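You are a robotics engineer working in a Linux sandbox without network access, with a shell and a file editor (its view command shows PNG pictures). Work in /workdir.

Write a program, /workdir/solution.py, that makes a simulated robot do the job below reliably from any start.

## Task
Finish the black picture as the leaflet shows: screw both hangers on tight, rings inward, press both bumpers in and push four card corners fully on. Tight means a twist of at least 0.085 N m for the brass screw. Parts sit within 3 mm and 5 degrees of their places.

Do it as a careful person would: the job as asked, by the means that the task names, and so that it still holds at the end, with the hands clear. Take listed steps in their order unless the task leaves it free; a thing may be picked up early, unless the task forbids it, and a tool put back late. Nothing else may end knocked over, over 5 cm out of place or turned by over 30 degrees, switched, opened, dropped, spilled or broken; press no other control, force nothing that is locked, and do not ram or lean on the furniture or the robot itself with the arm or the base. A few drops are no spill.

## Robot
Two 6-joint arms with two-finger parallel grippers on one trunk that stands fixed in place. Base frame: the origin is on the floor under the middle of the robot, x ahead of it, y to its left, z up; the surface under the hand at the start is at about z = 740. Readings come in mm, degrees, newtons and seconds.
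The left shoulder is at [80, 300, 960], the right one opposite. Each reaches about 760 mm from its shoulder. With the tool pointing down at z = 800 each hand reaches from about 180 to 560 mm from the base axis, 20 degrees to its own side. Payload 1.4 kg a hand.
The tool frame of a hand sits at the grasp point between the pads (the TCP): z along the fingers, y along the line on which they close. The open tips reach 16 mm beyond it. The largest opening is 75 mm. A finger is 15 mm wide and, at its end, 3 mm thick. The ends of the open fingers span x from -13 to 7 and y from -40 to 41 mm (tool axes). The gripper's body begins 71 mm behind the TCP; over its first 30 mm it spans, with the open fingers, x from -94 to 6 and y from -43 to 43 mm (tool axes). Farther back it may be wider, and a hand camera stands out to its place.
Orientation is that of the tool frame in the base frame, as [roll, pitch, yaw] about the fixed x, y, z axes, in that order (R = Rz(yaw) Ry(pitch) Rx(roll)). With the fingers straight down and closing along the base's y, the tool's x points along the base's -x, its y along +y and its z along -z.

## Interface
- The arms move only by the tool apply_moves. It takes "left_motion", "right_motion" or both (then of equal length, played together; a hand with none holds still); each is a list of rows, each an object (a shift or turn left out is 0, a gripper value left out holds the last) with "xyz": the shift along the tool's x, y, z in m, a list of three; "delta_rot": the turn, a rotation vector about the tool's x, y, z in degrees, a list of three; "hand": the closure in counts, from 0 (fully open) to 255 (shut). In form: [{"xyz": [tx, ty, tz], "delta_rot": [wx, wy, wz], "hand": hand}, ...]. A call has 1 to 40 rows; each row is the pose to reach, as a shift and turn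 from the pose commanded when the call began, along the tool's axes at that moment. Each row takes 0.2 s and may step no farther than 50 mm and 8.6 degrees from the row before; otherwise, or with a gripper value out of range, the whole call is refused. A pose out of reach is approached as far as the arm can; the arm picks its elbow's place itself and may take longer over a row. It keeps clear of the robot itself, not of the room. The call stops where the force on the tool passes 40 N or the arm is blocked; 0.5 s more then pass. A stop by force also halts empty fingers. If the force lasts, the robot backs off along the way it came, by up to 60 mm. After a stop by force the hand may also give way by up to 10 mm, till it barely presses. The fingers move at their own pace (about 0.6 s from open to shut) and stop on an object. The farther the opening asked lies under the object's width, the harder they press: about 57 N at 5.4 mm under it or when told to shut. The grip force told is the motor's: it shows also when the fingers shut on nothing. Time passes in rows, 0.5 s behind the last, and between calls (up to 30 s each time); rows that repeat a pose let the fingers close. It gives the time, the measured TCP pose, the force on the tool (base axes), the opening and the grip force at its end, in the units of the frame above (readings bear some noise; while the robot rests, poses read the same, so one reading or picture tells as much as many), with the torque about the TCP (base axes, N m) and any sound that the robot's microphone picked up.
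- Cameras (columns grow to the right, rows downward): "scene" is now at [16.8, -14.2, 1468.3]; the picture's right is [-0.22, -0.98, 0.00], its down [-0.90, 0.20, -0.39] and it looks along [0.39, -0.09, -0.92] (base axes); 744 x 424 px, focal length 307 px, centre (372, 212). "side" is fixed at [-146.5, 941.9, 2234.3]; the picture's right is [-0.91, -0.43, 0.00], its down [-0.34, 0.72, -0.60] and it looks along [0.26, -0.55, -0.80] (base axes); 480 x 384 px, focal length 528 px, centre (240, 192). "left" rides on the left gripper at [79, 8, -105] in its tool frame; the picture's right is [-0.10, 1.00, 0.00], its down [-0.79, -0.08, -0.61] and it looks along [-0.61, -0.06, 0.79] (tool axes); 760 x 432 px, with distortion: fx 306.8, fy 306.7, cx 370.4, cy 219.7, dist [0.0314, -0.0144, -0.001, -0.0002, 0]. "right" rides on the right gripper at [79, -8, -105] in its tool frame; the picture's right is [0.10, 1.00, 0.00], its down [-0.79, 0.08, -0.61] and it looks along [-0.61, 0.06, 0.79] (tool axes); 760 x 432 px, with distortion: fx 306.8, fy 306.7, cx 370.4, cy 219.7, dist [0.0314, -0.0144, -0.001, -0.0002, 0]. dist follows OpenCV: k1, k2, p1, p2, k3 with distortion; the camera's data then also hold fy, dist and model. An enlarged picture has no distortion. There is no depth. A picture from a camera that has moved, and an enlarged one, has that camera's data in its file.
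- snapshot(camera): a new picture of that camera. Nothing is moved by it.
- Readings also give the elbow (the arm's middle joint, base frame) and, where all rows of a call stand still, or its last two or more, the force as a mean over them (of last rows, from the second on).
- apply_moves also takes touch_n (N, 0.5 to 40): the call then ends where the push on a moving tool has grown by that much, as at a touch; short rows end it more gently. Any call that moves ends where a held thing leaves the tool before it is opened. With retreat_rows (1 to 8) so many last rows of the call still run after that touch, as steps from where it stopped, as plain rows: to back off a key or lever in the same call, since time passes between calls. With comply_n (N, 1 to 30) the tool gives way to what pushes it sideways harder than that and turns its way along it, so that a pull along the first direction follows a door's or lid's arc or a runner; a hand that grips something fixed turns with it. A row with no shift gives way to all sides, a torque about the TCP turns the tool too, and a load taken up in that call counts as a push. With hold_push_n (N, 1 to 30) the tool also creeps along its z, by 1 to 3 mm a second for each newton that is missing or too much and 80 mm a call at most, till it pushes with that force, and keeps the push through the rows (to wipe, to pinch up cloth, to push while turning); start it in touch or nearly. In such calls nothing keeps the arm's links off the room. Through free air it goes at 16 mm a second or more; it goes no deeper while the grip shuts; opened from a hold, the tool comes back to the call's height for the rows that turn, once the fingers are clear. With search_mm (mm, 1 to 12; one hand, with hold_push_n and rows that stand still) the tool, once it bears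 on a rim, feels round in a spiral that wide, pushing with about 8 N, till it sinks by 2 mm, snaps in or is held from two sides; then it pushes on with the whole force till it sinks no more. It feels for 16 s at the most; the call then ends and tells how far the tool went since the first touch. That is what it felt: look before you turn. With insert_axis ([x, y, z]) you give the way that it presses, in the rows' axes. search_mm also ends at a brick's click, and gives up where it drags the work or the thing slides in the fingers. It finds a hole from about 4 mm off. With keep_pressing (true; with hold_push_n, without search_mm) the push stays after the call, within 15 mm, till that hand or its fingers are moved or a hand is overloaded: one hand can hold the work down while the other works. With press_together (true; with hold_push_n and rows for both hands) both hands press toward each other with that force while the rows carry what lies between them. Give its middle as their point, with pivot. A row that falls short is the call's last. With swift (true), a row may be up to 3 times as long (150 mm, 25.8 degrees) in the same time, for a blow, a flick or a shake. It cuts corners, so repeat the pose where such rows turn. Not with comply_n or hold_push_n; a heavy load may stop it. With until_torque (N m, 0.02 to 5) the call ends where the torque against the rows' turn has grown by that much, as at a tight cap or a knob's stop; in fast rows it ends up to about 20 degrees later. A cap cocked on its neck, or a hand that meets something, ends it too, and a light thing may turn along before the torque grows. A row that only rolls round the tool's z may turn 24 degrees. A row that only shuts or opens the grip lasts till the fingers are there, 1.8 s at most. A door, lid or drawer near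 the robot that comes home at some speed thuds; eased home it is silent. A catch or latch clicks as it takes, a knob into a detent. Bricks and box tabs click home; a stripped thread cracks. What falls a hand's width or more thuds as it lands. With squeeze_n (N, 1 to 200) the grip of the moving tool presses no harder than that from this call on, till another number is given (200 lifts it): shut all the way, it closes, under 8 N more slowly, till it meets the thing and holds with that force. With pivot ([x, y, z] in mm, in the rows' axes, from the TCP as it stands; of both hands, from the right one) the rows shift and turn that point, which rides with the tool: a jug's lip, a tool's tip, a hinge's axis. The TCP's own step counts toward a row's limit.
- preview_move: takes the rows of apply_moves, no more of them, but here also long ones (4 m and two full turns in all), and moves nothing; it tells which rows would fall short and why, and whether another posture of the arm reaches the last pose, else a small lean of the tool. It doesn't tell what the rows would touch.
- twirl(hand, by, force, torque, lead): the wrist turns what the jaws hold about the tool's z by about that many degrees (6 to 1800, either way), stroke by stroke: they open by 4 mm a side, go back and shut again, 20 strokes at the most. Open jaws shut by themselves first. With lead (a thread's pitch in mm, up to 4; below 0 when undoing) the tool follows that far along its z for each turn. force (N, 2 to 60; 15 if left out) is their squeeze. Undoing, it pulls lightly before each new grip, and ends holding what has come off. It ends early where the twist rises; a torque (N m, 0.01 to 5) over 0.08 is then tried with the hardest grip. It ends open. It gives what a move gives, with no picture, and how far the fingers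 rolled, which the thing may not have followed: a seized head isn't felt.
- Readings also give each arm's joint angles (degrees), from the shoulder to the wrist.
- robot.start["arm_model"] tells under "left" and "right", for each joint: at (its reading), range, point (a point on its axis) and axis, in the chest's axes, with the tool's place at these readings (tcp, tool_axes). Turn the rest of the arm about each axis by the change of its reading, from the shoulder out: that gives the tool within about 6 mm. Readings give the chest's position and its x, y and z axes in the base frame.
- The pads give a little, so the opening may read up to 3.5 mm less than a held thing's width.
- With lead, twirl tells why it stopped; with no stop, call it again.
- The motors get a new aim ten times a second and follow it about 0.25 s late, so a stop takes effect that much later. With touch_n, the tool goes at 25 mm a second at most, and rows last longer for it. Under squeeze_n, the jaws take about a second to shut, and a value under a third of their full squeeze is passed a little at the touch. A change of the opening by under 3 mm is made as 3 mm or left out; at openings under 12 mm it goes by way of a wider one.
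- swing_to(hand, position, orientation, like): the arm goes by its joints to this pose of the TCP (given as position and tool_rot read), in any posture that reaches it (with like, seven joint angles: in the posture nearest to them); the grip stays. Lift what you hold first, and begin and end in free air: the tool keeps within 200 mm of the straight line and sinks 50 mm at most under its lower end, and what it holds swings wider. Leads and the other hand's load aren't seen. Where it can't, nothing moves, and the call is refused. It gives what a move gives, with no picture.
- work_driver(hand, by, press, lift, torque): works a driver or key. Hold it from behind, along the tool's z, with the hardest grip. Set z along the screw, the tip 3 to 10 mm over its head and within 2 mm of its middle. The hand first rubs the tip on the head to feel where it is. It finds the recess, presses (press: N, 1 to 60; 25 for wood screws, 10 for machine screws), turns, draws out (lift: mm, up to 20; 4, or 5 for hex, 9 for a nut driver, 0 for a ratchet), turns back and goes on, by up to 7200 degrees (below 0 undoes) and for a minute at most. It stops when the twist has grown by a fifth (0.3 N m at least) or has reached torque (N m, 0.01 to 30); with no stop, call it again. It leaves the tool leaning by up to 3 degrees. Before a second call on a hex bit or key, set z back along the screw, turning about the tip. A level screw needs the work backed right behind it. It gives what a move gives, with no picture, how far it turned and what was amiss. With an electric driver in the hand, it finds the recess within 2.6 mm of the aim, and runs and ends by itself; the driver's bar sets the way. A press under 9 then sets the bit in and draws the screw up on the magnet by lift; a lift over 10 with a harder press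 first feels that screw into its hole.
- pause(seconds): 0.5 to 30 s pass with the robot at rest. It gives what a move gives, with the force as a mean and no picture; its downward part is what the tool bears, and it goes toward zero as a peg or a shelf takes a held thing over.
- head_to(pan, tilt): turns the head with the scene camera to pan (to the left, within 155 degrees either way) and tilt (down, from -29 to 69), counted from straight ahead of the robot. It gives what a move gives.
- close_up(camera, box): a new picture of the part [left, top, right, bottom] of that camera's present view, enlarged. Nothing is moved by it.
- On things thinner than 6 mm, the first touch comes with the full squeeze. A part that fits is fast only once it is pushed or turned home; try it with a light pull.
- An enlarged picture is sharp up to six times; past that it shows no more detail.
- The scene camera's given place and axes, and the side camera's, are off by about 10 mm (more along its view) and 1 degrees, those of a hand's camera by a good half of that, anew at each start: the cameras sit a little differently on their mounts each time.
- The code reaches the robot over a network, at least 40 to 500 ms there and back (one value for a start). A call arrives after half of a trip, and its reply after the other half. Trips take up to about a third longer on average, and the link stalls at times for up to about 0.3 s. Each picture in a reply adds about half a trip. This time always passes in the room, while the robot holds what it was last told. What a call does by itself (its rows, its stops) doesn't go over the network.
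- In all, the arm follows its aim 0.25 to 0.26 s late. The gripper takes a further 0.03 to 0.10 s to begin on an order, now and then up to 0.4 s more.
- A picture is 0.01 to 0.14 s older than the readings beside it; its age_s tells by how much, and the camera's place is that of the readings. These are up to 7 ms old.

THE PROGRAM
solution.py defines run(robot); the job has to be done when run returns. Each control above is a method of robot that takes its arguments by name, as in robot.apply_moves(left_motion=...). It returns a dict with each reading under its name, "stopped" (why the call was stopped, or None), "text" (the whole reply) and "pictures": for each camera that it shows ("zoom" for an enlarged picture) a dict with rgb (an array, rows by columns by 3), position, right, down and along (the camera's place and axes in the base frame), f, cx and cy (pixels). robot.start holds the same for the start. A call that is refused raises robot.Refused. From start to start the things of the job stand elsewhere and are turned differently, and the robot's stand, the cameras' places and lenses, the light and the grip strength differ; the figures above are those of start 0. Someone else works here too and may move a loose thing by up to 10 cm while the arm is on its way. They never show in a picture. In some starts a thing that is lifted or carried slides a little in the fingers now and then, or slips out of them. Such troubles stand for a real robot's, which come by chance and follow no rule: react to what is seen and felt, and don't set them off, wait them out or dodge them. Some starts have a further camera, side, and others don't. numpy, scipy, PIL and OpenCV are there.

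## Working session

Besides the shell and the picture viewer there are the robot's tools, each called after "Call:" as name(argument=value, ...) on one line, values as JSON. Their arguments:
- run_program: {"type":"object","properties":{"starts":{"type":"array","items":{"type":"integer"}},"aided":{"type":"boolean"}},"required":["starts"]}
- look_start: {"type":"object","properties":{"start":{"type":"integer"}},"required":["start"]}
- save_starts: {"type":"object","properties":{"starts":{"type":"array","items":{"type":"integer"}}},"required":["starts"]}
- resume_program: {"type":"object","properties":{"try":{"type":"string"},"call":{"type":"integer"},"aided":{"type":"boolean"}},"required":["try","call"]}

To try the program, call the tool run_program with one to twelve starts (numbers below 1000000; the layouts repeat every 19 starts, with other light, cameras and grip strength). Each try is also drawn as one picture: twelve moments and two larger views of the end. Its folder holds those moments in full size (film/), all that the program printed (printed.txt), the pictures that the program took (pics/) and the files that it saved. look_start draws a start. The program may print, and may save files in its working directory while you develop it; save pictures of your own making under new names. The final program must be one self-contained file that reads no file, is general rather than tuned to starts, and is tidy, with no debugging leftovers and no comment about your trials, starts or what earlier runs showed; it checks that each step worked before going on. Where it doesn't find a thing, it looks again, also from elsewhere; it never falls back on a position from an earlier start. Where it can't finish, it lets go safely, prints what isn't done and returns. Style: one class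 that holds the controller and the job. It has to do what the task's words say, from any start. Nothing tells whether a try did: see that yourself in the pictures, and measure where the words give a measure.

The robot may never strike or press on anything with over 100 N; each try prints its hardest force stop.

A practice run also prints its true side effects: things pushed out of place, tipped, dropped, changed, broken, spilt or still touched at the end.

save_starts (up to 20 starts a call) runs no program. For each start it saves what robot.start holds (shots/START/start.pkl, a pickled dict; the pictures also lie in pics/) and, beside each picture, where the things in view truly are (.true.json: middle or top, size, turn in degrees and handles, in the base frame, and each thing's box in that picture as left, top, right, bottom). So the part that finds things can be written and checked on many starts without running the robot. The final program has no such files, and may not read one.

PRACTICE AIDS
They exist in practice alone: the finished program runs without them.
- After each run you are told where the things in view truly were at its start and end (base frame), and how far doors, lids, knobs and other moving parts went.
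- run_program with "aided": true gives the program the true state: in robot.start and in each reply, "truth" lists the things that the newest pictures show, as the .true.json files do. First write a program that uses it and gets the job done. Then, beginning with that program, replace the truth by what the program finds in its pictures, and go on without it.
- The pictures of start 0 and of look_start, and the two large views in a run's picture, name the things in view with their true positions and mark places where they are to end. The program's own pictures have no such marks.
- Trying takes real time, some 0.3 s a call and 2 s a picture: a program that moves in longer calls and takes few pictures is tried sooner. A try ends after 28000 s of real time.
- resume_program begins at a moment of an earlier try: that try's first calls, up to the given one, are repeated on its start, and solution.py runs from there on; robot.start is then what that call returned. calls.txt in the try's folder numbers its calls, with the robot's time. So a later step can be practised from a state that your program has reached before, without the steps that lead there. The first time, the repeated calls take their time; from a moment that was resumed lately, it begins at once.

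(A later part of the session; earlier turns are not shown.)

```bash
cd /workdir && cat src/c_vision.py src/e_look.py
```

```text
# ---------------------------------------------------------------- pictures

def view_of(picture, pose):
    """A picture together with the pose of the camera that took it."""
    return Record(image=picture['rgb'].astype(np.float32), pose=pose, hidden=np.zeros(picture['rgb'].shape[:2], np.uint8),
                  focal=np.array([picture['f'], picture.get('fy', picture['f'])], float),
                  centre=np.array([picture['cx'], picture['cy']], float) - 0.5,
                  distortion=np.array(picture.get('dist', np.zeros(5)), float))


def project(view, points):
    local = (points - view.pose[:3, 3]) @ view.pose[:3, :3]
    x, y = np.moveaxis(local[..., :2] / np.maximum(local[..., 2:], 1), -1, 0)
    k1, k2, p1, p2, _ = view.distortion
    square = np.minimum(x * x + y * y, 2.6)
    gain = 1 + k1 * square + k2 * square**2
    bent = [x * gain + 2 * p1 * x * y + p2 * (square + 2 * x * x),
            y * gain + 2 * p2 * x * y + p1 * (square + 2 * y * y)]
    return np.stack(bent, -1) * view.focal + view.centre


def rays(view, pixels):
    flat = (np.reshape(pixels, (-1, 1, 2)) - view.centre) / view.focal
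    flat = cv2.undistortPoints(flat, np.eye(3), view.distortion).reshape(-1, 2)
    return unit(np.c_[flat, np.ones(len(flat))] @ view.pose[:3, :3].T)


def on_level(view, pixels, z):
    """Where the pixels' rays meet the level z."""
    along = rays(view, pixels)
    return view.pose[:3, 3] + along * ((z - view.pose[2, 3]) / along[:, 2])[:, None]


def in_picture(view, pixels, margin=0.0):
    size = np.array(view.image.shape[1::-1])
    return ((pixels >= margin) & (pixels <= size - 1 - margin)).all(-1)


def sample(image, pixels):
    pixels = pixels.astype(np.float32)
    return cv2.remap(image, pixels[..., 0], pixels[..., 1], cv2.INTER_LINEAR, borderMode=cv2.BORDER_REPLICATE)


def blur(image, sigma):
    return cv2.GaussianBlur(image, (0, 0), sigma)


def aimed_view(view, point, reach, grain):
    """The view as by a camera aimed at the point, at grain mm a pixel."""
    along = point - view.pose[:3, 3]
    right = unit(np.cross(view.pose[:3, 1], along))
    axes = np.c_[right, np.cross(unit(along), right), unit(along)]
    half, focal = int(reach / grain), norm(along) / grain
    row, column = np.mgrid[-half:half + 1, -half:half + 1]
    pixels = project(view, view.pose[:3, 3] + np.dstack([column, row, np.full(row.shape, focal)]) @ axes.T)
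    image = sample(blur(view.image, max(0.3, 0.45 * view.focal[0] / focal)), pixels)
    return Record(image=image, pose=pose_of(view.pose[:3, 3], axes), focal=np.full(2, focal),
                  centre=np.full(2, float(half)), distortion=np.zeros(5), hidden=~in_view(view, pixels))


def outline(view, model, pose, coarseness=1.0):
    """Points of the model's outline in this view, their outward normals in the picture and their shades.

    A shade of 1 says that the inside is the brighter side, -1 the darker, 0 either.
    """
    starts, ends, owners, shades, hulls = [], [], [], [], []
    for index, piece in enumerate(model.pieces):
        pixels = project(view, carry(pose, piece))
        order = cv2.convexHull(pixels.astype(np.float32), returnPoints=False).ravel()
        hulls.append(pixels[order])
        starts.append(piece[order])
        ends.append(piece[np.roll(order, -1)])
        owners += [index] * len(order)
        shades += [0] * len(order)
    eye = carry(inverse(pose), view.pose[:3, 3])
    for loop, shade in model.loops:
        if unit(np.cross(loop[1] - loop[0], loop[2] - loop[1])) @ unit(eye - loop[0]) > 0.1:
            starts.append(np.roll(loop, -1, 0))
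            ends.append(loop)
            owners += [-1] * len(loop)
            shades += [shade] * len(loop)
    if not starts:
        return np.zeros((0, 3)), np.zeros((0, 2)), np.zeros(0)
    starts, ends, owners = np.vstack(starts), np.vstack(ends), np.array(owners)
    lengths = norm(np.cross(ends - starts, unit(starts - eye))) / (model.pitch * coarseness)
    lengths = np.maximum(lengths, np.where(owners < 0, 1 / coarseness, 1e-6))
    marks = np.arange(0.5, lengths.sum())
    edge = np.searchsorted(np.cumsum(lengths), marks)
    left = (np.cumsum(lengths)[edge] - marks) / lengths[edge]
    points = ends[edge] + (starts - ends)[edge] * left[:, None]
    tangents = unit(project(view, carry(pose, ends)) - project(view, carry(pose, starts)))[edge]
    normals = tangents[:, ::-1] * (1, -1)
    beyond = project(view, carry(pose, points)) + normals * 0.2 * view.focal[0] / norm(eye)
    free = np.ones(len(points), bool)
    for index, hull in enumerate(hulls):
        outward = (np.roll(hull, -1, 0) - hull)[:, ::-1] * (1, -1)
        covered = (beyond @ outward.T < (hull * outward).sum(1)).all(1)
        free &= ~covered | (owners[edge] == index) | (owners[edge] < 0)
    return points[free], normals[free], np.array(shades)[edge][free]


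def silhouette(view, pieces, rim=0):
    """Which pixels the convex pieces cover."""
    mask = np.zeros(view.hidden.shape, np.uint8)
    for piece in pieces:
        hull = cv2.convexHull(np.rint(np.clip(project(view, piece), -1e4, 1e4)).astype(np.int32))
        cv2.fillConvexPoly(mask, hull, 1)
        cv2.polylines(mask, [hull], True, 1, max(1, 2 * rim))
    return mask > 0


def hide(view, pieces, rim=2):
    """Marks what the convex pieces cover in the view as not to be trusted."""
    view.hidden |= silhouette(view, pieces, rim)


def in_view(view, pixels):
    """Which of the pixels lie in the picture and are not hidden."""
    inside = in_picture(view, pixels, 3)
    column, row = np.rint(pixels * inside[..., None]).astype(int).T
    return inside & (view.hidden[row, column].T == 0)


def edge_field(image, faint=2.5):
    """Edge directions as complex numbers of the doubled angle, near 1 in size at clear edges."""
    smooth = blur(image, 0.7)
    slope = (cv2.Sobel(smooth, -1, 1, 0) + 1j * cv2.Sobel(smooth, -1, 0, 1)) / 8
    return (slope**2).sum(2) / ((np.abs(slope)**2).sum(2) + faint**2)


def search(view, model, poses, reach, grain, keep=4, level=1e3):
    """Slides each pose up to reach across the view; gives the best matches as (score, pose).

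    A change of height counts level times as much as one of place.
    """
    centre = np.mean([carry(pose, model.middle) for pose in poses], 0)
    near = aimed_view(view, centre, reach + 1.5 * model.radius + 8 * grain, grain)
    field = (edge_field(near.image, 6.0) * ~near.hidden).astype(np.complex64)
    span = int(reach / grain)
    windows = np.lib.stride_tricks.sliding_window_view(field, (2 * span + 1, 2 * span + 1))
    matches = []
    for pose in poses:
        points, normals, _ = outline(near, model, pose, 1.6)
        if len(points) < 8:
            continue
        corner = np.clip(np.rint(project(near, carry(pose, points))).astype(int) - span, 0, len(windows) - 1)
        wanted = ((normals[:, 0] - 1j * normals[:, 1])**2).astype(np.complex64)
        scores = np.tensordot(wanted, windows[corner[:, 1], corner[:, 0]], 1).real / len(points)
        peaks = np.argwhere(scores == cv2.dilate(scores, np.ones((9, 9), np.uint8)))
        middle = carry(pose, model.middle)
        for row, column in peaks[np.argsort(-scores[tuple(peaks.T)])[:max(1, keep // len(poses))]]:
            ray, sight = rays(near, project(near, middle) + (column - span, row - span))[0], middle - view.pose[:3, 3]
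            weighted = ray * (1, 1, level**2)
            matches.append((float(scores[row, column]), shift(*ray * (weighted @ sight) / (weighted @ ray) - sight) @ pose))
    return sorted(matches, key=lambda match: -match[0])[:keep]


def find_moved(views, reckoned, shiny, point, reach, grain=0.2):
    """Finds a thing near the point by what has changed between two views of a still camera.

    Its convex pieces are given as reckoned for each view; what the shiny pieces mirror doesn't count.
    Gives the area that speaks for it and the shift, across the line of sight, to where it truly is.
    """
    before, after = (aimed_view(view, point, 20 + reach / 2, grain) for view in views)
    change = np.log(blur(after.image, 1) + 10) - np.log(blur(before.image, 1) + 10)
    shadows = cv2.medianBlur(np.pad(np.clip(128.5 + 200 * change, 0, 255).astype(np.uint8), [(60,), (60,), (0,)], 'reflect'), 121)
    change -= (shadows[60:-60, 60:-60].astype(np.float32) - 128) / 200
    change = ((change - 0.6 * change.mean(2, keepdims=True))**2).sum(2)
    change, shown = cv2.morphologyEx(change, cv2.MORPH_OPEN, np.ones((5, 5), np.uint8)), ~(before.hidden | after.hidden)
    usual = 2 * np.sqrt(np.prod(np.percentile(np.r_[change[shown], 0], (50, 97)))) + 1e-4
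    evidence = shown * np.minimum((change - usual) / (change + usual), 1 - 1.15 * silhouette(after, shiny, 2))
    wide = aimed_view(views[1], point, 20 + 1.5 * reach, grain)
    old, new = (silhouette(wide, pieces) for pieces in reckoned)
    areas = sum(cv2.matchTemplate(mask.astype(np.float32), weights.astype(np.float32), cv2.TM_CCORR)
                for mask, weights in ((old ^ new, evidence), (old & new, np.maximum(evidence, -0.5))))
    _, area, _, place = cv2.minMaxLoc(areas)
    return area * grain**2, after.pose[:3, :2] @ (len(areas) // 2 - np.array(place)) * grain


def likeness(view, model, pose):
    """How well the model, so posed, accounts for the picture (0 to 1), and the colour inside it."""
    near = aimed_view(view, carry(pose, model.middle), 1.3 * model.radius + 3, model.pitch / 2)
    points, normals, _ = outline(near, model, pose)
    field = edge_field(near.image, 6.0) * ~near.hidden
    column, row = np.rint(project(near, carry(pose, points)) + normals * [[[-0.7]], [[0.7]]]).astype(int).T
    agreement = (field[row, column].T * (normals[:, 0] - 1j * normals[:, 1])**2).real.max(0).mean()
    inside = near.image[silhouette(near, [carry(pose, piece) for piece in model.pieces]) & ~near.hidden]
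    return agreement, np.median(inside, axis=0) if len(inside) else np.zeros(3)


def nearest_edges(view, pixels, normals, shades, reach):
    """How far along each normal the likeliest edge lies, and how clear it is (0 to 1)."""
    steps = np.arange(-np.ceil(reach) - 1.5, np.ceil(reach) + 1.6, 0.5)
    line = pixels[:, None] + normals[:, None] * steps[:, None]
    side = normals[:, None, ::-1] * (1, -1)
    strips = [sample(view.image, line + side * k) for k in (-1.2, 0, 1.2)]
    profile = sum(strips) / 3
    across = norm(profile[:, 4:] + profile[:, 3:-1] - profile[:, 1:-3] - profile[:, :-4]) / 3
    along = norm(strips[2] - strips[0])[:, 2:-2] / 2.4
    before, here, after = across[:, :-2], across[:, 1:-1], across[:, 2:]
    clear = np.clip((here**2 - along[:, 1:-1]**2) / (here**2 + along[:, 1:-1]**2 + 9), 0, 1)
    merit = clear * np.sqrt(here) * np.exp(-(steps[3:-3] / reach)**2) * ((here >= before) & (here > after))
    merit *= (profile[:, 5:-1] - profile[:, 1:-5]).sum(2) * shades[:, None] <= 0
    best = np.arange(len(pixels)), merit.argmax(1)
    curve = np.minimum(before[best] + after[best] - 2 * here[best], -1e-6)
    offsets = steps[3:-3][best[1]] + np.clip((before[best] - after[best]) / curve / 4, -0.3, 0.3)
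    return offsets, clear[best] * (merit[best] > 0)


def align(view, model, pose, doubt, reaches):
    """Fits the model's outline to the edges in the view.

    The doubt is the covariance of the pose as stepped() moves it; the reaches
    are the search widths in pixels. Gives the pose, its new doubt and the
    share of the outline that lies on clear edges.
    """
    prior, firmness, score = pose, inverse(doubt), 0.0
    for reach in reaches:
        points, normals, shades = outline(view, model, pose)
        pixels = project(view, carry(pose, points))
        seen = in_view(view, pixels)
        if seen.sum() < 12:
            return Record(pose=prior, doubt=inverse(firmness), score=0.0, seen=0.0)
        points, normals, pixels = points[seen], normals[seen], pixels[seen]
        offsets, clear = nearest_edges(view, pixels, normals, shades[seen], reach)
        world = carry(pose, points)
        motions = [axis for axis in np.eye(3)] + [np.radians(np.cross(axis, world - pose[:3, 3])) for axis in np.eye(3)]
        slopes = np.array([((project(view, world + 0.01 * motion) - pixels) * normals).sum(1) * 100
                           for motion in motions]).T
        step, drift = np.zeros(6), gap(pose, prior)
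        for width in np.maximum(np.array([1, 0.5, 0.25, 0.15]) * reach, 0.6):
            weights = clear / (1 + ((offsets - slopes @ step) / width)**2)**2 / (2 * width)**2
            doubt = inverse(slopes.T * weights @ slopes + firmness)
            step = doubt @ (slopes.T @ (weights * offsets) - firmness @ drift)
        pose = stepped(pose, step)
        score = np.mean(clear * np.exp(-((offsets - slopes @ step) / 1.5)**2))
    return Record(pose=pose, doubt=doubt, score=score, seen=seen.mean())


def merge(pose, doubt, fit, eye, scatter=0.25, depth_scatter=0.012):
    """Weighs a pose against a fit seen from the eye, whose depth is little sure. Gives the pose and its doubt."""
    sight = np.r_[fit.pose[:3, 3] - eye, 0, 0, 0]
    noise = fit.doubt + spread(*[scatter] * 3, 0.5, 0.5, 0.5) + np.outer(sight, sight) * depth_scatter**2
    gain = doubt @ inverse(doubt + noise)
    return stepped(pose, gain @ gap(fit.pose, pose)), doubt - gain @ doubt


def spread(*sigmas):
    return np.diag(np.square(np.array(sigmas, float)))


def whitener(doubt):
    return inverse(np.linalg.cholesky(doubt))


def plan_view(view, z, low, high, grain):
    """The level z as seen from above, with the place of each pixel."""
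    x, y = np.meshgrid(np.arange(low[0], high[0], grain), np.arange(low[1], high[1], grain))
    places = np.dstack([x, y, np.full(x.shape, z)])
    pixels = project(view, places)
    return sample(view.image, pixels) * in_picture(view, pixels)[..., None], places


def tints(image):
    """How much redder than green, and how much greener than blue, each pixel is."""
    red, green, blue = np.moveaxis(np.log(image + 8), -1, 0)
    return red - green, green - blue


def patches(mask, opening=0, least=1):
    """The pixels (column, row) of each patch of the mask, the largest first."""
    mask = mask.astype(np.uint8)
    if opening:
        mask = cv2.morphologyEx(mask, cv2.MORPH_OPEN, np.ones((opening, opening), np.uint8))
    _, labels, stats, _ = cv2.connectedComponentsWithStats(mask)
    return [np.argwhere(labels == label)[:, ::-1] for label in 1 + np.argsort(-stats[1:, 4]) if stats[label, 4] >= least]


def match_pattern(plan, places, pattern, yaws):
    """The score and pose at which a pattern of shaded rectangles fits a plan view best."""
    grain = places[0, 1, 0] - places[0, 0, 0]
    half = int((np.abs(pattern).max() + 25) / grain)
    y, x = np.mgrid[-half:half + 1, -half:half + 1] * grain
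    matches = []
    for yaw in yaws:
        local = (x + 1j * y) * np.exp(-1j * np.radians(yaw))
        template = np.zeros(x.shape, np.float32)
        for near, far, width, shade in pattern:
            template[(local.real > near) & (local.real < far) & (np.abs(local.imag) < width)] = shade
        _, score, _, (column, row) = cv2.minMaxLoc(cv2.matchTemplate(plan, blur(template, 0.8), cv2.TM_CCOEFF_NORMED))
        matches.append((score, shift(*places[row + half, column + half]) @ turn('z', yaw)))
    return max(matches, key=lambda match: match[0])


ON_LEVEL = spread(2, 2, 0.1, 0.3, 0.3, 5)
ARM_SCATTER = spread(0.35, 0.35, 0.3, 0.12, 0.12, 0.15)


    # ------------------------------------------------------------ cameras

    def look(self, arm=None, points=None):
        """A view from the hand's camera or, with no arm, the scene camera; enlarged round the points."""
        name = arm.name if arm else 'scene'
        pose = self.tool(arm) @ self.camera(arm) if arm else self.scene_pose
        if points is None:
            picture = self.lenses[name] = self.robot.snapshot(camera=name)['pictures'][name]
        else:
            whole = view_of(self.lenses[name], pose)
            pixels, size = project(whole, points), np.array(whole.image.shape[1::-1])
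            pixels = np.clip(pixels, 0, size)
            half = size / 2 * np.clip((np.ptp(pixels, axis=0) / size).max(), 1 / 6, 0.95)
            centre = np.clip((pixels.min(0) + pixels.max(0)) / 2, half, size - half)
            box = np.rint(np.r_[centre - half, centre + half]).astype(int).tolist()
            picture = self.robot.close_up(camera=name, box=box)['pictures']['zoom']
        view = view_of(picture, self.given_pose(picture) if pose is None else pose)
        if arm:
            fingers = [(FINGER + (0, arm.opening / 2, 0)) * (1, sign, 1) for sign in (1, -1)]
            hide(view, [carry(self.tool(arm), piece) for piece in fingers + [PALM]], 2 if arm.finger_sighting else 12)
        return view

    def look_at(self, arm, point, reach):
        return self.look(arm, point + reach * np.vstack([np.eye(3), -np.eye(3), 0.58 * brick(*[(-1, 1)] * 3)]))

    def viewpoints(self, arm, point, distances, rise, ignore=()):
        """Free joint postures at which the hand's camera sees the point, rise degrees above its axis."""
        bearing, slope, roll, distance = (grid.ravel() for grid in np.meshgrid(
            np.arange(-180.0, 180, 20), np.arange(0.0, 66, 13), (-25.0, 0, 25), distances))
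        cameras = (shift(*point) @ turn('z', bearing) @ turn('x', 180 - slope) @ turn('z', roll)
                   @ shift(z=-distance) @ turn('x', -rise))
        joints = self.joints_for(arm, cameras @ inverse(self.camera(arm)))
        good = np.flatnonzero(self.limit_margin(joints) > 5)
        good = good[self.clearance(arm, joints[good]) > (12 if arm.calibrated else 45)]
        good = good[self.in_sight(cameras[good, :3, 3], point, ignore)]
        return joints[good], cameras[good]

    @staticmethod
    def effort(arm, joints):
        return norm(joints - arm.joints)

    # ------------------------------------------------------------ calibration

    def sight_picture(self, arm):
        """Measures where the hand's camera sees the picture, and corrects the arm's model by it."""
        view = self.look(arm, carry(self.picture, 1.1 * PICTURE.points) if arm.sightings else None)
        guesses = [stepped(self.picture, (0, 0, z, 0, 0, yaw)) for z in range(-24, 25, 12) for yaw in range(-9, 10, 3)]
        starts = [self.picture] + [match[1] for match in search(view, PICTURE, guesses, 60, 3.0, 5)]
        fit = max((align(view, PICTURE, start, spread(20, 20, 20, 6, 6, 6), (18, 12, 8, 5, 3, 2)) for start in starts),
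                  key=lambda fit: fit.score)
        if fit.score < 0.65 or fit.seen < 0.4:
            return False
        arm.sightings.append(Record(joints=arm.joints, slack=arm.slack[0], seen=inverse(view.pose) @ fit.pose,
                                    place=self.picture, weight=whitener(fit.doubt + ARM_SCATTER)))
        self.fit_faults(arm)
        return True

    def sight_fingers(self, arm):
        """Measures where the hand's camera sees its own open fingertips."""
        view = self.look(arm, carry(self.tool(arm), brick((-5, 15), (-58, 58), (0, 20))))
        view.pose, view.hidden[:] = arm.mount, 0
        starts = search(view, FINGERS, shift(*np.outer(arm.mount[:3, 3], np.arange(-0.18, 0.19, 0.012))), 24, 0.5, 3, 1)
        fit = max((align(view, FINGERS, start, spread(8, 8, 8, 1, 1, 1), (12, 8, 5, 3, 2)) for _, start in starts),
                  key=lambda fit: fit.score)
        if fit.score > 0.4:
            arm.finger_sighting = Record(seen=inverse(arm.mount) @ fit.pose,
                                         weight=whitener(fit.doubt + spread(0.05, 0.05, 0.05, 0.7, 1.5, 0.4)))
            self.fit_faults(arm)

    def fit_faults(self, arm):
        joints, slack, seen, place, weight = (np.array([getattr(sighting, key) for sighting in arm.sightings])
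                                              for key in ('joints', 'slack', 'seen', 'place', 'weight'))

        def misfit(faults):
            mount = arm.mount @ twist(faults[MOUNT])
            errors = gap(self.tool(arm, joints, faults, slack) @ mount @ seen, place)
            parts = [np.einsum('nij,nj->ni', weight, errors).ravel(), (faults - FAULT_MEAN) / FAULT_SPREAD]
            if arm.finger_sighting:
                parts.append(arm.finger_sighting.weight @ gap(mount @ arm.finger_sighting.seen, np.eye(4)))
            return np.concatenate(parts)

        arm.faults = least_squares(misfit, arm.faults, x_scale=FAULT_SPREAD, loss='soft_l1', f_scale=2.5,
                                   ftol=1e-4, max_nfev=30).x

    def calibrate(self, arm):
        """Learns the arm's faults from views of the picture in postures as unlike as may be."""
        self.park(self.other(arm))
        visited = []
        for _ in range(12):
            joints, cameras = self.viewpoints(arm, self.picture[:3, 3], (250.0, 310.0), 8)
            if visited:
                novelty = norm((joints[:, None] - visited) * (2, 1.5, 1, 1, 1.5, 0.7)).min(1)
                merit = np.minimum(novelty, 90) - 0.2 * self.effort(arm, joints)
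            else:
                merit = -self.effort(arm, joints) - 200 * cameras[:, 2, 2]
            visited.append(joints[merit.argmax()])
            if self.travel(arm, visited[-1], FULL_OPENING) and self.sight_picture(arm) and not arm.finger_sighting:
                self.sight_fingers(arm)
            arm.calibrated = len(arm.sightings) >= 3 and bool(arm.finger_sighting)
            if len(arm.sightings) >= 6 and arm.calibrated:
                break
        return arm.calibrated
```

```bash
cd /workdir && cat dev/hook.py dev/full.py dev/fake.py dev/crop.py
```

```text
import sys, time, pickle, traceback
np.set_printoptions(precision=2, suppress=True, linewidth=220)
class Spy:
    def __init__(s, robot):
        s._r = robot; s.start = robot.start; s.Refused = robot.Refused; s.n = 0; s.truth = {}; s.clock = robot.start.get('clock', 0); s.things = robot.start.get('truth', [])
    def __getattr__(s, name):
        f = getattr(s._r, name)
        def g(**k):
            r = f(**k); s.n += 1; s.clock = r.get('clock', s.clock)
            if r.get('truth'): s.things = r['truth']
            if name not in ('snapshot', 'close_up'):
                for l in r['text'].split('\n'):
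                    if 'stops so far' not in l and not l.startswith(('left_', 'right_', 'clock', 'chest', 'head', 'left joints', 'right joints')): print(f'   >> #{s.n}', l[:260])
            return r
        return g
VIEWS = []
_look = PictureFitter.look
def look(self, arm=None, points=None):
    v = _look(self, arm, points); v.index = len(VIEWS)
    VIEWS.append(dict(call=self.robot.n, arm=arm and arm.name, pose=v.pose.copy(), tool=self.tool(arm) if arm else None, opening=arm and arm.opening, by=sys._getframe(1).f_code.co_name, fits=[]))
    return v
PictureFitter.look = look
MOVES = []
_send = PictureFitter.send
def send(self, arm, aims, *a, **k):
    j0, a0 = arm.joints, arm.aim; r = _send(self, arm, aims, *a, **k)
    MOVES.append(dict(call=self.robot.n, side=arm.side, j0=j0, a0=a0, aims=aims, j1=arm.joints, raw=self.reply.get(arm.name + '_joint angles'), by=sys._getframe(2).f_code.co_name)); return r
PictureFitter.send = send
def state(job):
    return {k: v for k, v in job.__dict__.items() if k not in ('robot', 'reply')}
def checkpoint(job, tag=''):
    pickle.dump(state(job), open(f'state_{job.robot.n}.pkl', 'wb')); print(f'== checkpoint {tag} call {job.robot.n} t={job.robot.clock}')
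def tell(job, *names):
    for t in job.robot.things:
        if any(n in t['name'] for n in names): print('   truth', t['name'], t['centre'], t.get('yaw'), t.get('tilt'), t.get('now', ''), t.get('axis', ''))
def run(robot):
    out = sys.stdout; sys.stdout = open('out.txt', 'w', buffering=1); t0 = time.time()
    spy = Spy(robot)
    try: experiment(spy)
    except Exception: traceback.print_exc(file=sys.stdout); print('EXC', file=out)
    print('wall', time.time() - t0, 'cpu', time.process_time(), 'views', len(VIEWS))
    pickle.dump(VIEWS, open('views.pkl', 'wb')); pickle.dump(MOVES, open('moves.pkl', 'wb'))
def draw(view, items, name=None, scale=1, crop=False):
    im=cv2.resize(np.clip(view.image,0,255).astype(np.uint8),None,fx=scale,fy=scale,interpolation=cv2.INTER_CUBIC)
    for model,pose in items:
        pts,n,_=outline(view,model,pose)
        for u in (project(view,carry(pose,pts))+.5)*scale-.5:
            if abs(u).max()<1e4: cv2.circle(im,(int(u[0]*16),int(u[1]*16)),12,(255,0,255),-1,cv2.LINE_AA,4)
    if name: cv2.imwrite(name,im[:,:,::-1])
    return im
_align = align
def align(view, model, *a, **k):
    f = _align(view, model, *a, **k)
    if getattr(view, 'index', 1e9) < len(VIEWS): VIEWS[view.index]['fits'].append((model.name, inverse(view.pose) @ f.pose, f.score))
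    return f
def resume(robot, path, call=None):
    job = PictureFitter.__new__(PictureFitter); job.robot = robot
    job.__dict__.update(pickle.load(open('/workdir/runs/' + path, 'rb')))
    M = {m.name: m for m in globals().values() if isinstance(m, Record) and hasattr(m, 'pieces')}
    for p in job.parts + [job.driver]:
        if hasattr(p, 'model'): p.model = M[p.model.name]
    for a in job.arms: a.__dict__.setdefault('weight', 0)
    job.__dict__.setdefault('random',np.random.default_rng(0))
    robot.n = call or int(path.split('_')[-1][:-4])
    job.take_in(robot.pause(seconds=0.5))
    return job
def report(job,arm):
    print(arm.name,'faults',arm.faults,'stiction',arm.stiction)
    for s in arm.sightings: print('   ',s.joints,gap(job.tool(arm,s.joints,None,s.slack)@job.camera(arm)@s.seen,s.place))
    if arm.finger_sighting: print('   fingers',gap(job.camera(arm)@arm.finger_sighting.seen,np.eye(4)))
KINDS={'corner protector':CORNER,'strap hanger':HANGER,'brass screw':SCREW,'wall bumper':BUMPER}
FRAMES=[(350,-66),(500,-66),(550,-66),(550,34),(500,-116),(550,-66),(350,-116),(500,-16),(450,-166),(500,-66),(400,-16),(400,-66),(400,-66),(400,-166),(450,-16),(500,-116),(400,-16),(400,34),(350,-66)]
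def true_parts(job,layout,things=None):
    import glob,json
    G=job.picture@inverse(shift(*FRAMES[layout],824));job.gauge=G
    T=things or {(t['name'],tuple(t['centre'])):t for f in glob.glob(f'/workdir/shots/{layout}/pics/*.true.json') for t in json.load(open(f))['things']}.values()
    job.parts=[]
    for t in sorted(T,key=lambda t:(t['name'],t['centre'])):
        if t['name'] in KINDS:
            m=KINDS[t['name']];R=turn('z',t['yaw'])@turn('y',0 if m is CORNER else t['tilt'])
            p=shift(*t['centre'])@R@shift(*{'corner':(0,0,-3.5),'hanger':(-10,0,-11.3),'screw':(0,0,-8),'bumper':(0,0,-7.8)}[m.name])
            job.parts.append(Record(name=f'{m.name} {sum(q.model is m for q in job.parts)}',model=m,pose=G@p,done=False,setbacks=0,relays=0))
    return {p.name:p for p in job.parts}
def truth(job,*names):
    F=(inverse(job.gauge)@job.picture)[:3,3]
    for t in job.robot.things:
        if any(n in t['name'] for n in names) and norm(t['centre'][:2]-F[:2])<190: print('   TRUTH',t['name'][-12:],t['centre']-F,t.get('yaw'),t.get('tilt'),t.get('now',''),t.get('axis',''),t['pivot']-F if 'pivot' in t else '')
NAMES={v.name:k for k,v in KINDS.items()}
MID={'corner':(0,0,3.5),'hanger':(10,0,11.3),'screw':(0,0,8),'bumper':(0,0,7.8)}
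def frame_of(job):
    t=[t for t in job.robot.things if 'black picture' in t['name']]
    if t: job.F=shift(*t[0]['centre'][:2],824)@turn('z',(t[0]['yaw']+45)%90-45)
    return getattr(job,'F',None)
def true_offset(job,part):
    if not job.robot.things: return
    F=frame_of(job);goal=carry(part.seat,MID[part.model.name]);T=[t for t in job.robot.things if t['name']==NAMES[part.model.name]]
    if T and F is not None:
        t=min(T,key=lambda t:norm(carry(inverse(F),t['centre'])-goal));print('      TRUE',carry(inverse(F),t['centre'])-goal,'yaw',t['yaw'],'tilt',t['tilt']);return 1
def truth(job,*names):
    F=frame_of(job)
    for t in job.robot.things:
        if F is not None and any(n in t['name'] for n in names) and norm(t['centre'][:2]-F[:2,3])<190: print('      TRUTH',t['name'][-12:],carry(inverse(F),t.get('pivot',t['centre'])),t.get('yaw'),t.get('tilt'),t.get('now',''),t.get('axis',''))
def where(job,arm,T,pt,tag=''):
    print('  ',tag,'err',gap(job.tool(arm)@shift(*pt),T@shift(*pt)),'F',arm.force,'w',arm.opening,'#',job.robot.n)
STAGES='msbc';MAXT=8
def skipped(job,step,part): return {'mount_hanger':'m','tighten':'s','fit_bumper':'b','fit_corner':'c'}[step.__name__] not in STAGES
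def trouble_seen(job):
    print('TROUBLE');checkpoint(job);job.troubles=getattr(job,'troubles',0)+1
    if job.troubles>=MAXT: raise KeyError('too many troubles')
def experiment(robot):
    job=PictureFitter(robot)
    try: job.run()
    finally:
        checkpoint(job)
        for p in job.parts: print('FINAL',p.name,None if p.pose is None else job.offset(p),p.setbacks);true_offset(job,p)
import glob,json,pickle,time,sys
exec(''.join(open(f).read() for f in sorted(glob.glob('/workdir/src/[a-y]_*.py')))+open('/workdir/dev/hook.py').read())
def things(L): return list({(t['name'],tuple(t['centre'])):t for f in glob.glob(f'/workdir/shots/{L}/pics/*.true.json') for t in json.load(open(f))['things']}.values())
def fake(L):
    R=Record(start=pickle.load(open(f'/workdir/shots/{L}/start.pkl','rb')),n=0);job=PictureFitter(R);T={t['name']:t for t in things(L)}
    job.picture=shift(*FRAMES[L],824);self=job
    for a in job.arms: a.joints=a.aim=np.array([52.0*a.side,-22,112,84,0,-20*a.side]);a.calibrated=True
    self.set_box('table', shift(z=TABLE_Z), (0, -1500, -60), (1500, 1500, 0))
    self.set_box('picture', self.picture, (*-PICTURE_HALF, -PICTURE_THICKNESS), (*PICTURE_HALF, 0))
    self.set_box('cradle', self.picture, (-139, -22, -84), (139, 22, -10))
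    self.set_box('cradle across', self.picture, (-22, -114, -84), (22, 114, -10))
    d=T['electric cross screwdriver'];D=shift(*d['centre'][:2],757)@turn('z',d['yaw']+90)
    job.driver=Record(name='driver',model=DRIVER,pose=D);B=D@shift(-85,30,-6);c=T.get('corner board') or dict(centre=np.mean([t['centre'] for t in things(L) if 'protector' in t['name']],0),yaw=T['corner protector']['yaw']+90);job.boards=[B,shift(*c['centre'][:2],751)@turn('z',c['yaw']+90)]
    for m,p in zip((PARTS_BOARD,CORNER_BOARD),job.boards): self.set_box(m.name,p,m.points.min(0),m.points.max(0))
    self.set_box('rack', self.boards[0], (-21, -94, 0), (9, 79, 7))
    self.set_box('fence', self.picture, (-600, -900, -200), (800, -590, 800))
    l=T.get('hanger leaflet');LP=shift(*l['centre'][:2],740)@turn('z',l['yaw']+90)@shift(-78) if l else job.picture@shift(240,0,-84)
    self.set_box('leaflet', LP @ LEAFLET_LEAN, (-4, -220, 0), (60, 220, 308))
    self.set_box('block', D@shift(z=-6), BLOCK.points.min(0), BLOCK.points.max(0))
    self.set_box('driver', D, (-26, -24, 60), (26, 24, 222))
    true_parts(job,L)
    return job
def loadpic(f):
    p=json.load(open(f[:-4]+'.json'));p['rgb']=cv2.imread(f)[:,:,::-1].copy();return p
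def offline(d,which=0):
    S=sorted(glob.glob(f'/workdir/runs/{d}/state_*.pkl'),key=lambda f:int(f.split('_')[-1][:-4]))
    job=PictureFitter.__new__(PictureFitter);job.robot=Record(n=0,clock=0);job.__dict__.update(pickle.load(open(S[which] if which<=0 else f'/workdir/runs/{d}/state_{which}.pkl','rb')))
    M={m.name:m for m in globals().values() if isinstance(m,Record) and hasattr(m,'pieces')}
    for p in job.parts+[job.driver]+getattr(job,'slots',[]):
        if hasattr(p,'model'): p.model=M[p.model.name]
    for a in job.arms: a.__dict__.setdefault('pressing',np.zeros(6))
    V=pickle.load(open(f'/workdir/runs/{d}/views.pkl','rb'))
    F=sorted(glob.glob(f"/workdir/runs/{d}/pics/*.png"),key=lambda f:int(f.split('/')[-1].split('_')[0]))[-len(V):]
    def get(i):
        v=view_of(loadpic(F[i]),V[i]['pose'].copy());v.info=V[i];v.index=1000+i;T=V[i]['tool']
        if T is not None:
            hide(v,[carry(T,p) for p in [(FINGER+(0,V[i]['opening']/2,0))*(1,s,1) for s in (1,-1)]+[PALM]],2)
            a=[a for a in job.arms if a.name==V[i]['arm']][0];a.joints=job.joints_for(a,T)
        return v
    get.n=len(V);return job,get
def tile(ims,cols,out='/tmp/m.png'):
    h=max(i.shape[0] for i in ims);w=max(i.shape[1] for i in ims);M=np.zeros((h*((len(ims)+cols-1)//cols),w*cols,3),np.uint8)
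    for k,i in enumerate(ims): M[k//cols*h:k//cols*h+i.shape[0],k%cols*w:k%cols*w+i.shape[1]]=i
    cv2.imwrite(out,M[:,:,::-1])
import sys;sys.argv,A=sys.argv[:1],sys.argv[1:]
exec(open('/workdir/show.py').read().split("if __name__")[0])
ims=[];cols=int(A[0]);sc=float(A[1]);w=int(A[2])
for a in A[3:]:
    if '_' in a: d='runs/'+a;continue
    im=render(d,int(a.rstrip('r')),sc,a.endswith('r'));H,W=im.shape[:2];im=im[:,max(0,W//2-w//2):W//2+w//2].copy();cv2.putText(im,a,(2,24),0,.45,(0,255,255),1,cv2.LINE_AA);ims.append(im)
tile(ims,cols,'/tmp/m.png')
```

```bash
cd /workdir && ./lg 041_start41 300 350 all; python3 dev/crop.py 3 0.7 530 041_start41 187 188 189 192 193 194
```

```text
TRUTH brass screw [35.5 84.6 -3] -38.0 0
TRUTH brass screw [34.5 -85.4 -3] 70.0 0
tip [-4.5 0.2] sight [0.6 -0.3 -0.7] 109 0.73 v 173
tip [-4 3.4] sight [0.3 -0.8 -0.4] 253 0.53 v 175
stow err [0.7 -1 53.4 0.1 0 0] F [0 -0.3 -1.7] w 41.9 # 421
stow err [5.2 -1.1 6.9 0 -1 -0.1] F [-0.8 -0.1 -1.9] w 41.9 # 422
track [0 0 0 0 0 0] 0.95 0.86 tilt 0.04 v 176
307:STEP fit_bumper left bumper # 428 667.7
308:move left bumper right 15 -15.0 0.98 # 428 667.7
first left bumper [-0.1 -1.6 0.5 0.2 0.3 1.1] 0.85 v 177
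see left bumper [0.2 -0.3 -0.3 -0.6 0.2 4.6] 0.72 1.0 v 178
see left bumper [0.6 0.1 -0.2 -0.2 -0.1 0.1] 0.69 1.0 v 179
pinch 0.78 4 w 13.4 [-0.3 0 -0.6 -0.1 -0.1 0.1]
held [0.1 -0.1 0.3 -0.6 0.8 0] 0.49 0.49 0.73 13.4 v 180
held [0 -0.1 0.2 0.7 0.9 -0.1] 0.55 0.55 0.73 13.4 v 181
picture [0.2 -0.2 0.1 0.1 0 -0.3] 0.64 0.56 v 182
swoop [3 -0.7 2.4] # 444
picture [-0.8 1 0.4 0 0 -0.1] 0.7 0.48 v 183
swoop [0.7 0 3.6] # 446
picture [-0.8 1.3 0.5 0 -0.1 -0.1] 0.71 0.51 v 184
swoop [0.7 0 0.4] # 448
held [-0.1 -0.1 0.1 0.4 0.4 -0.1] 0.65 0.65 0.73 13.8 v 185
picture [-1.1 1.4 0.2 -0.1 0 0.1] 0.72 0.46 v 186
picture [-1.1 1.4 0.2 0 0 0] 0.72 0.46 v 187
swoop [1 -0.4 4.4] # 452
picture [-0.8 1.2 0.5 0 -0.1 -0.1] 0.73 0.52 v 188
swoop [0.4 -0.7 3.7] # 454
picture [-0.8 0.9 0.4 0 0 -0.2] 0.73 0.51 v 189
swoop [0.1 0 0.5] # 456
held [0 0 0.1 0 0 0] 0.62 0.62 0.73 13.8 v 190
picture [-1.2 1.3 0.3 0 0 0.1] 0.74 0.46 v 191
picture [-1.2 1.3 0.3 0 0 0] 0.73 0.47 v 192
swoop [0.1 -0.8 3.3] # 460
picture [-0.9 1.1 0.3 0 0 -0.1] 0.72 0.5 v 193
swoop [0.2 -1 1.8] # 462
picture [-1.2 1.5 0.4 0 0 0] 0.72 0.49 v 194
swoop [0.9 1 0.3] # 464
held [0 0 0 -0.3 0.1 0] 0.62 0.62 0.73 13.8 v 195
picture [-1.1 1.5 0.1 -0.1 0 0] 0.74 0.49 v 196
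picture [-1.1 1.5 0.1 0 0 0] 0.75 0.49 v 197
swoop [0.6 -0.4 3.1] # 468
picture [-1.2 0.9 0.4 0 0 -0.2] 0.71 0.51 v 198
swoop [1.1 -0.1 3.2] # 470
picture [-1 0.7 0.4 0 -0.1 -0.2] 0.71 0.53 v 199
swoop [0.3 0.7 0.5] # 472
held [0 0 0 -0.3 0.2 0] 0.62 0.62 0.75 13.8 v 200
picture [-1.2 1.4 0.3 0 0 0] 0.72 0.49 v 201
picture [-1.2 1.4 0.3 0 0 0] 0.73 0.49 v 202
swoop [0.1 -0.9 2.6] # 476
picture [-1.1 1.5 0.3 0 0 0] 0.71 0.49 v 203
swoop [0.6 -0.5 3.4] # 478
```

View /tmp/m.png

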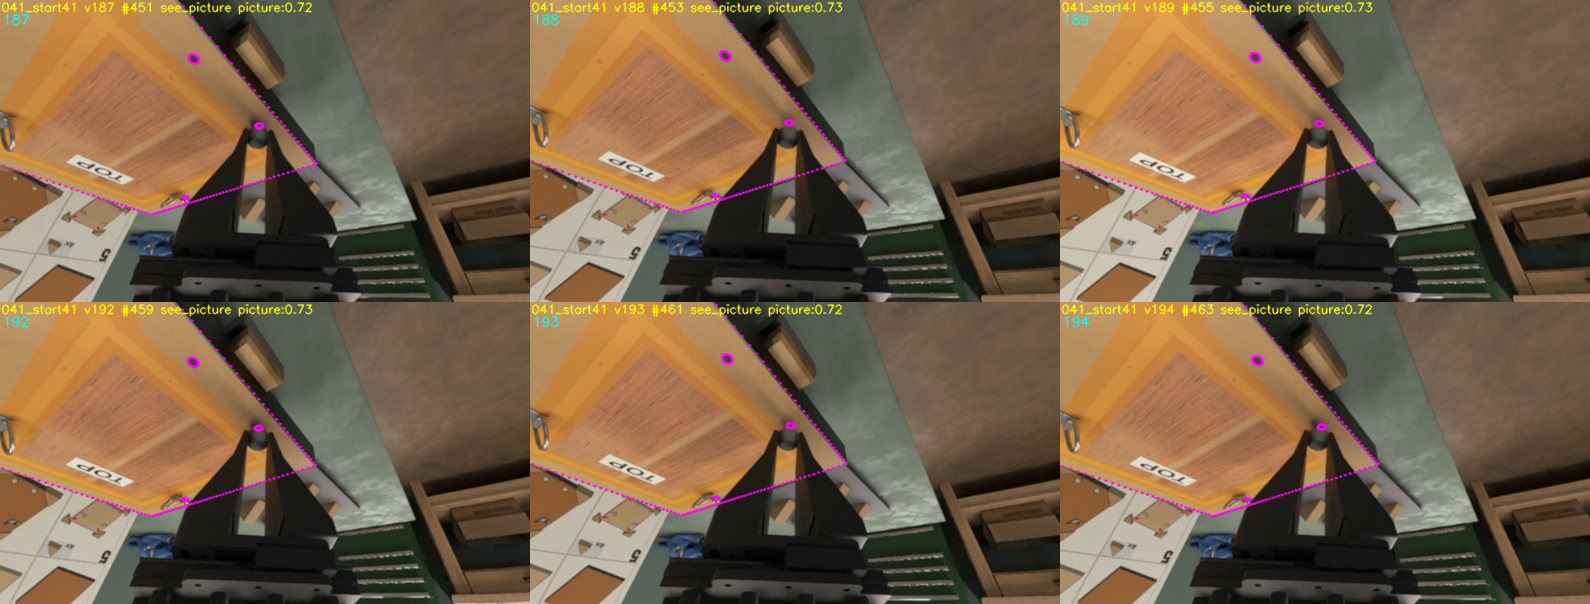

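```bash
cd /workdir; python3 dev/crop.py 4 0.8 400 041_start41 179 180 181 181r 185 185r 195r 200r; ./lg 041_start8 1 2000 all | grep -A32 "STEP fit_bumper left"
```

```text
257:STEP fit_bumper left bumper # 319 542.3
258:move left bumper right 15 -40.0 0.6 # 319 542.3
first left bumper [0.2 -1 2.6 0 -0.5 0.3] 0.82 v 147
see left bumper [-0.7 -0.3 0.4 0 1.1 1.7] 0.66 1.0 v 148
see left bumper [0.2 -0.1 0 -0.3 0.4 1] 0.67 1.0 v 149
pinch 0.65 4 w 13.3 [-0.4 0 -0.7 0.1 0.2 -0.1]
held [-0.1 0 0 0.3 0.4 -0.1] 0.59 0.59 0.74 13.3 v 150
held [-0.1 0 0.1 0.1 0.5 0] 0.68 0.68 0.74 13.3 v 151
picture [0.3 -0.2 0.3 0 0.1 0.1] 0.72 0.61 v 152
swoop [0.1 -0.4 0.1] # 335
picture [0.4 0.3 0.4 0 0 0.1] 0.78 0.53 v 153
swoop [-0.9 -0.9 2.3] # 337
picture [0.4 0.3 0.3 0 0 0.1] 0.74 0.58 v 154
swoop [0.8 0 -0.3] # 339
held [-0.1 0 0.1 -0.1 0 0.1] 0.7 0.7 0.77 13.9 v 155
picture [0.1 0.2 -0.1 0 0.1 0.1] 0.76 0.55 v 156
picture [0 0.1 -0.2 0 0.1 0.1] 0.75 0.55 v 157
swoop [-0.1 -0.1 3.3] # 343
picture [0.7 0.1 0.3 0 0 0] 0.76 0.59 v 158
swoop [0.4 -0.5 3.4] # 345
picture [0.6 0 0.2 0 0 0] 0.75 0.6 v 159
swoop [2 -0.2 -0.4] # 347
held [-0.1 0 0.1 0.1 0.3 0] 0.72 0.72 0.77 13.9 v 160
picture [0.1 0.2 -0.3 0 0.1 0.1] 0.77 0.54 v 161
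picture [0.1 0.1 -0.3 0 0.1 0.1] 0.77 0.54 v 162
swoop [0.4 -0.9 2.5] # 351
picture [0.7 0.5 0.2 0 0.1 0] 0.75 0.58 v 163
swoop [1 -0.1 3.6] # 353
picture [0.5 0.6 0.2 0 0 0.1] 0.75 0.6 v 164
swoop [1.2 0.1 -0.4] # 355
held [0 0 0 0 0.2 0.1] 0.68 0.68 0.77 13.9 v 165
picture [0 0.3 -0.2 0 0.1 0.1] 0.77 0.56 v 166
picture [-0.1 0.1 -0.3 0 0.1 0.1] 0.76 0.56 v 167
```

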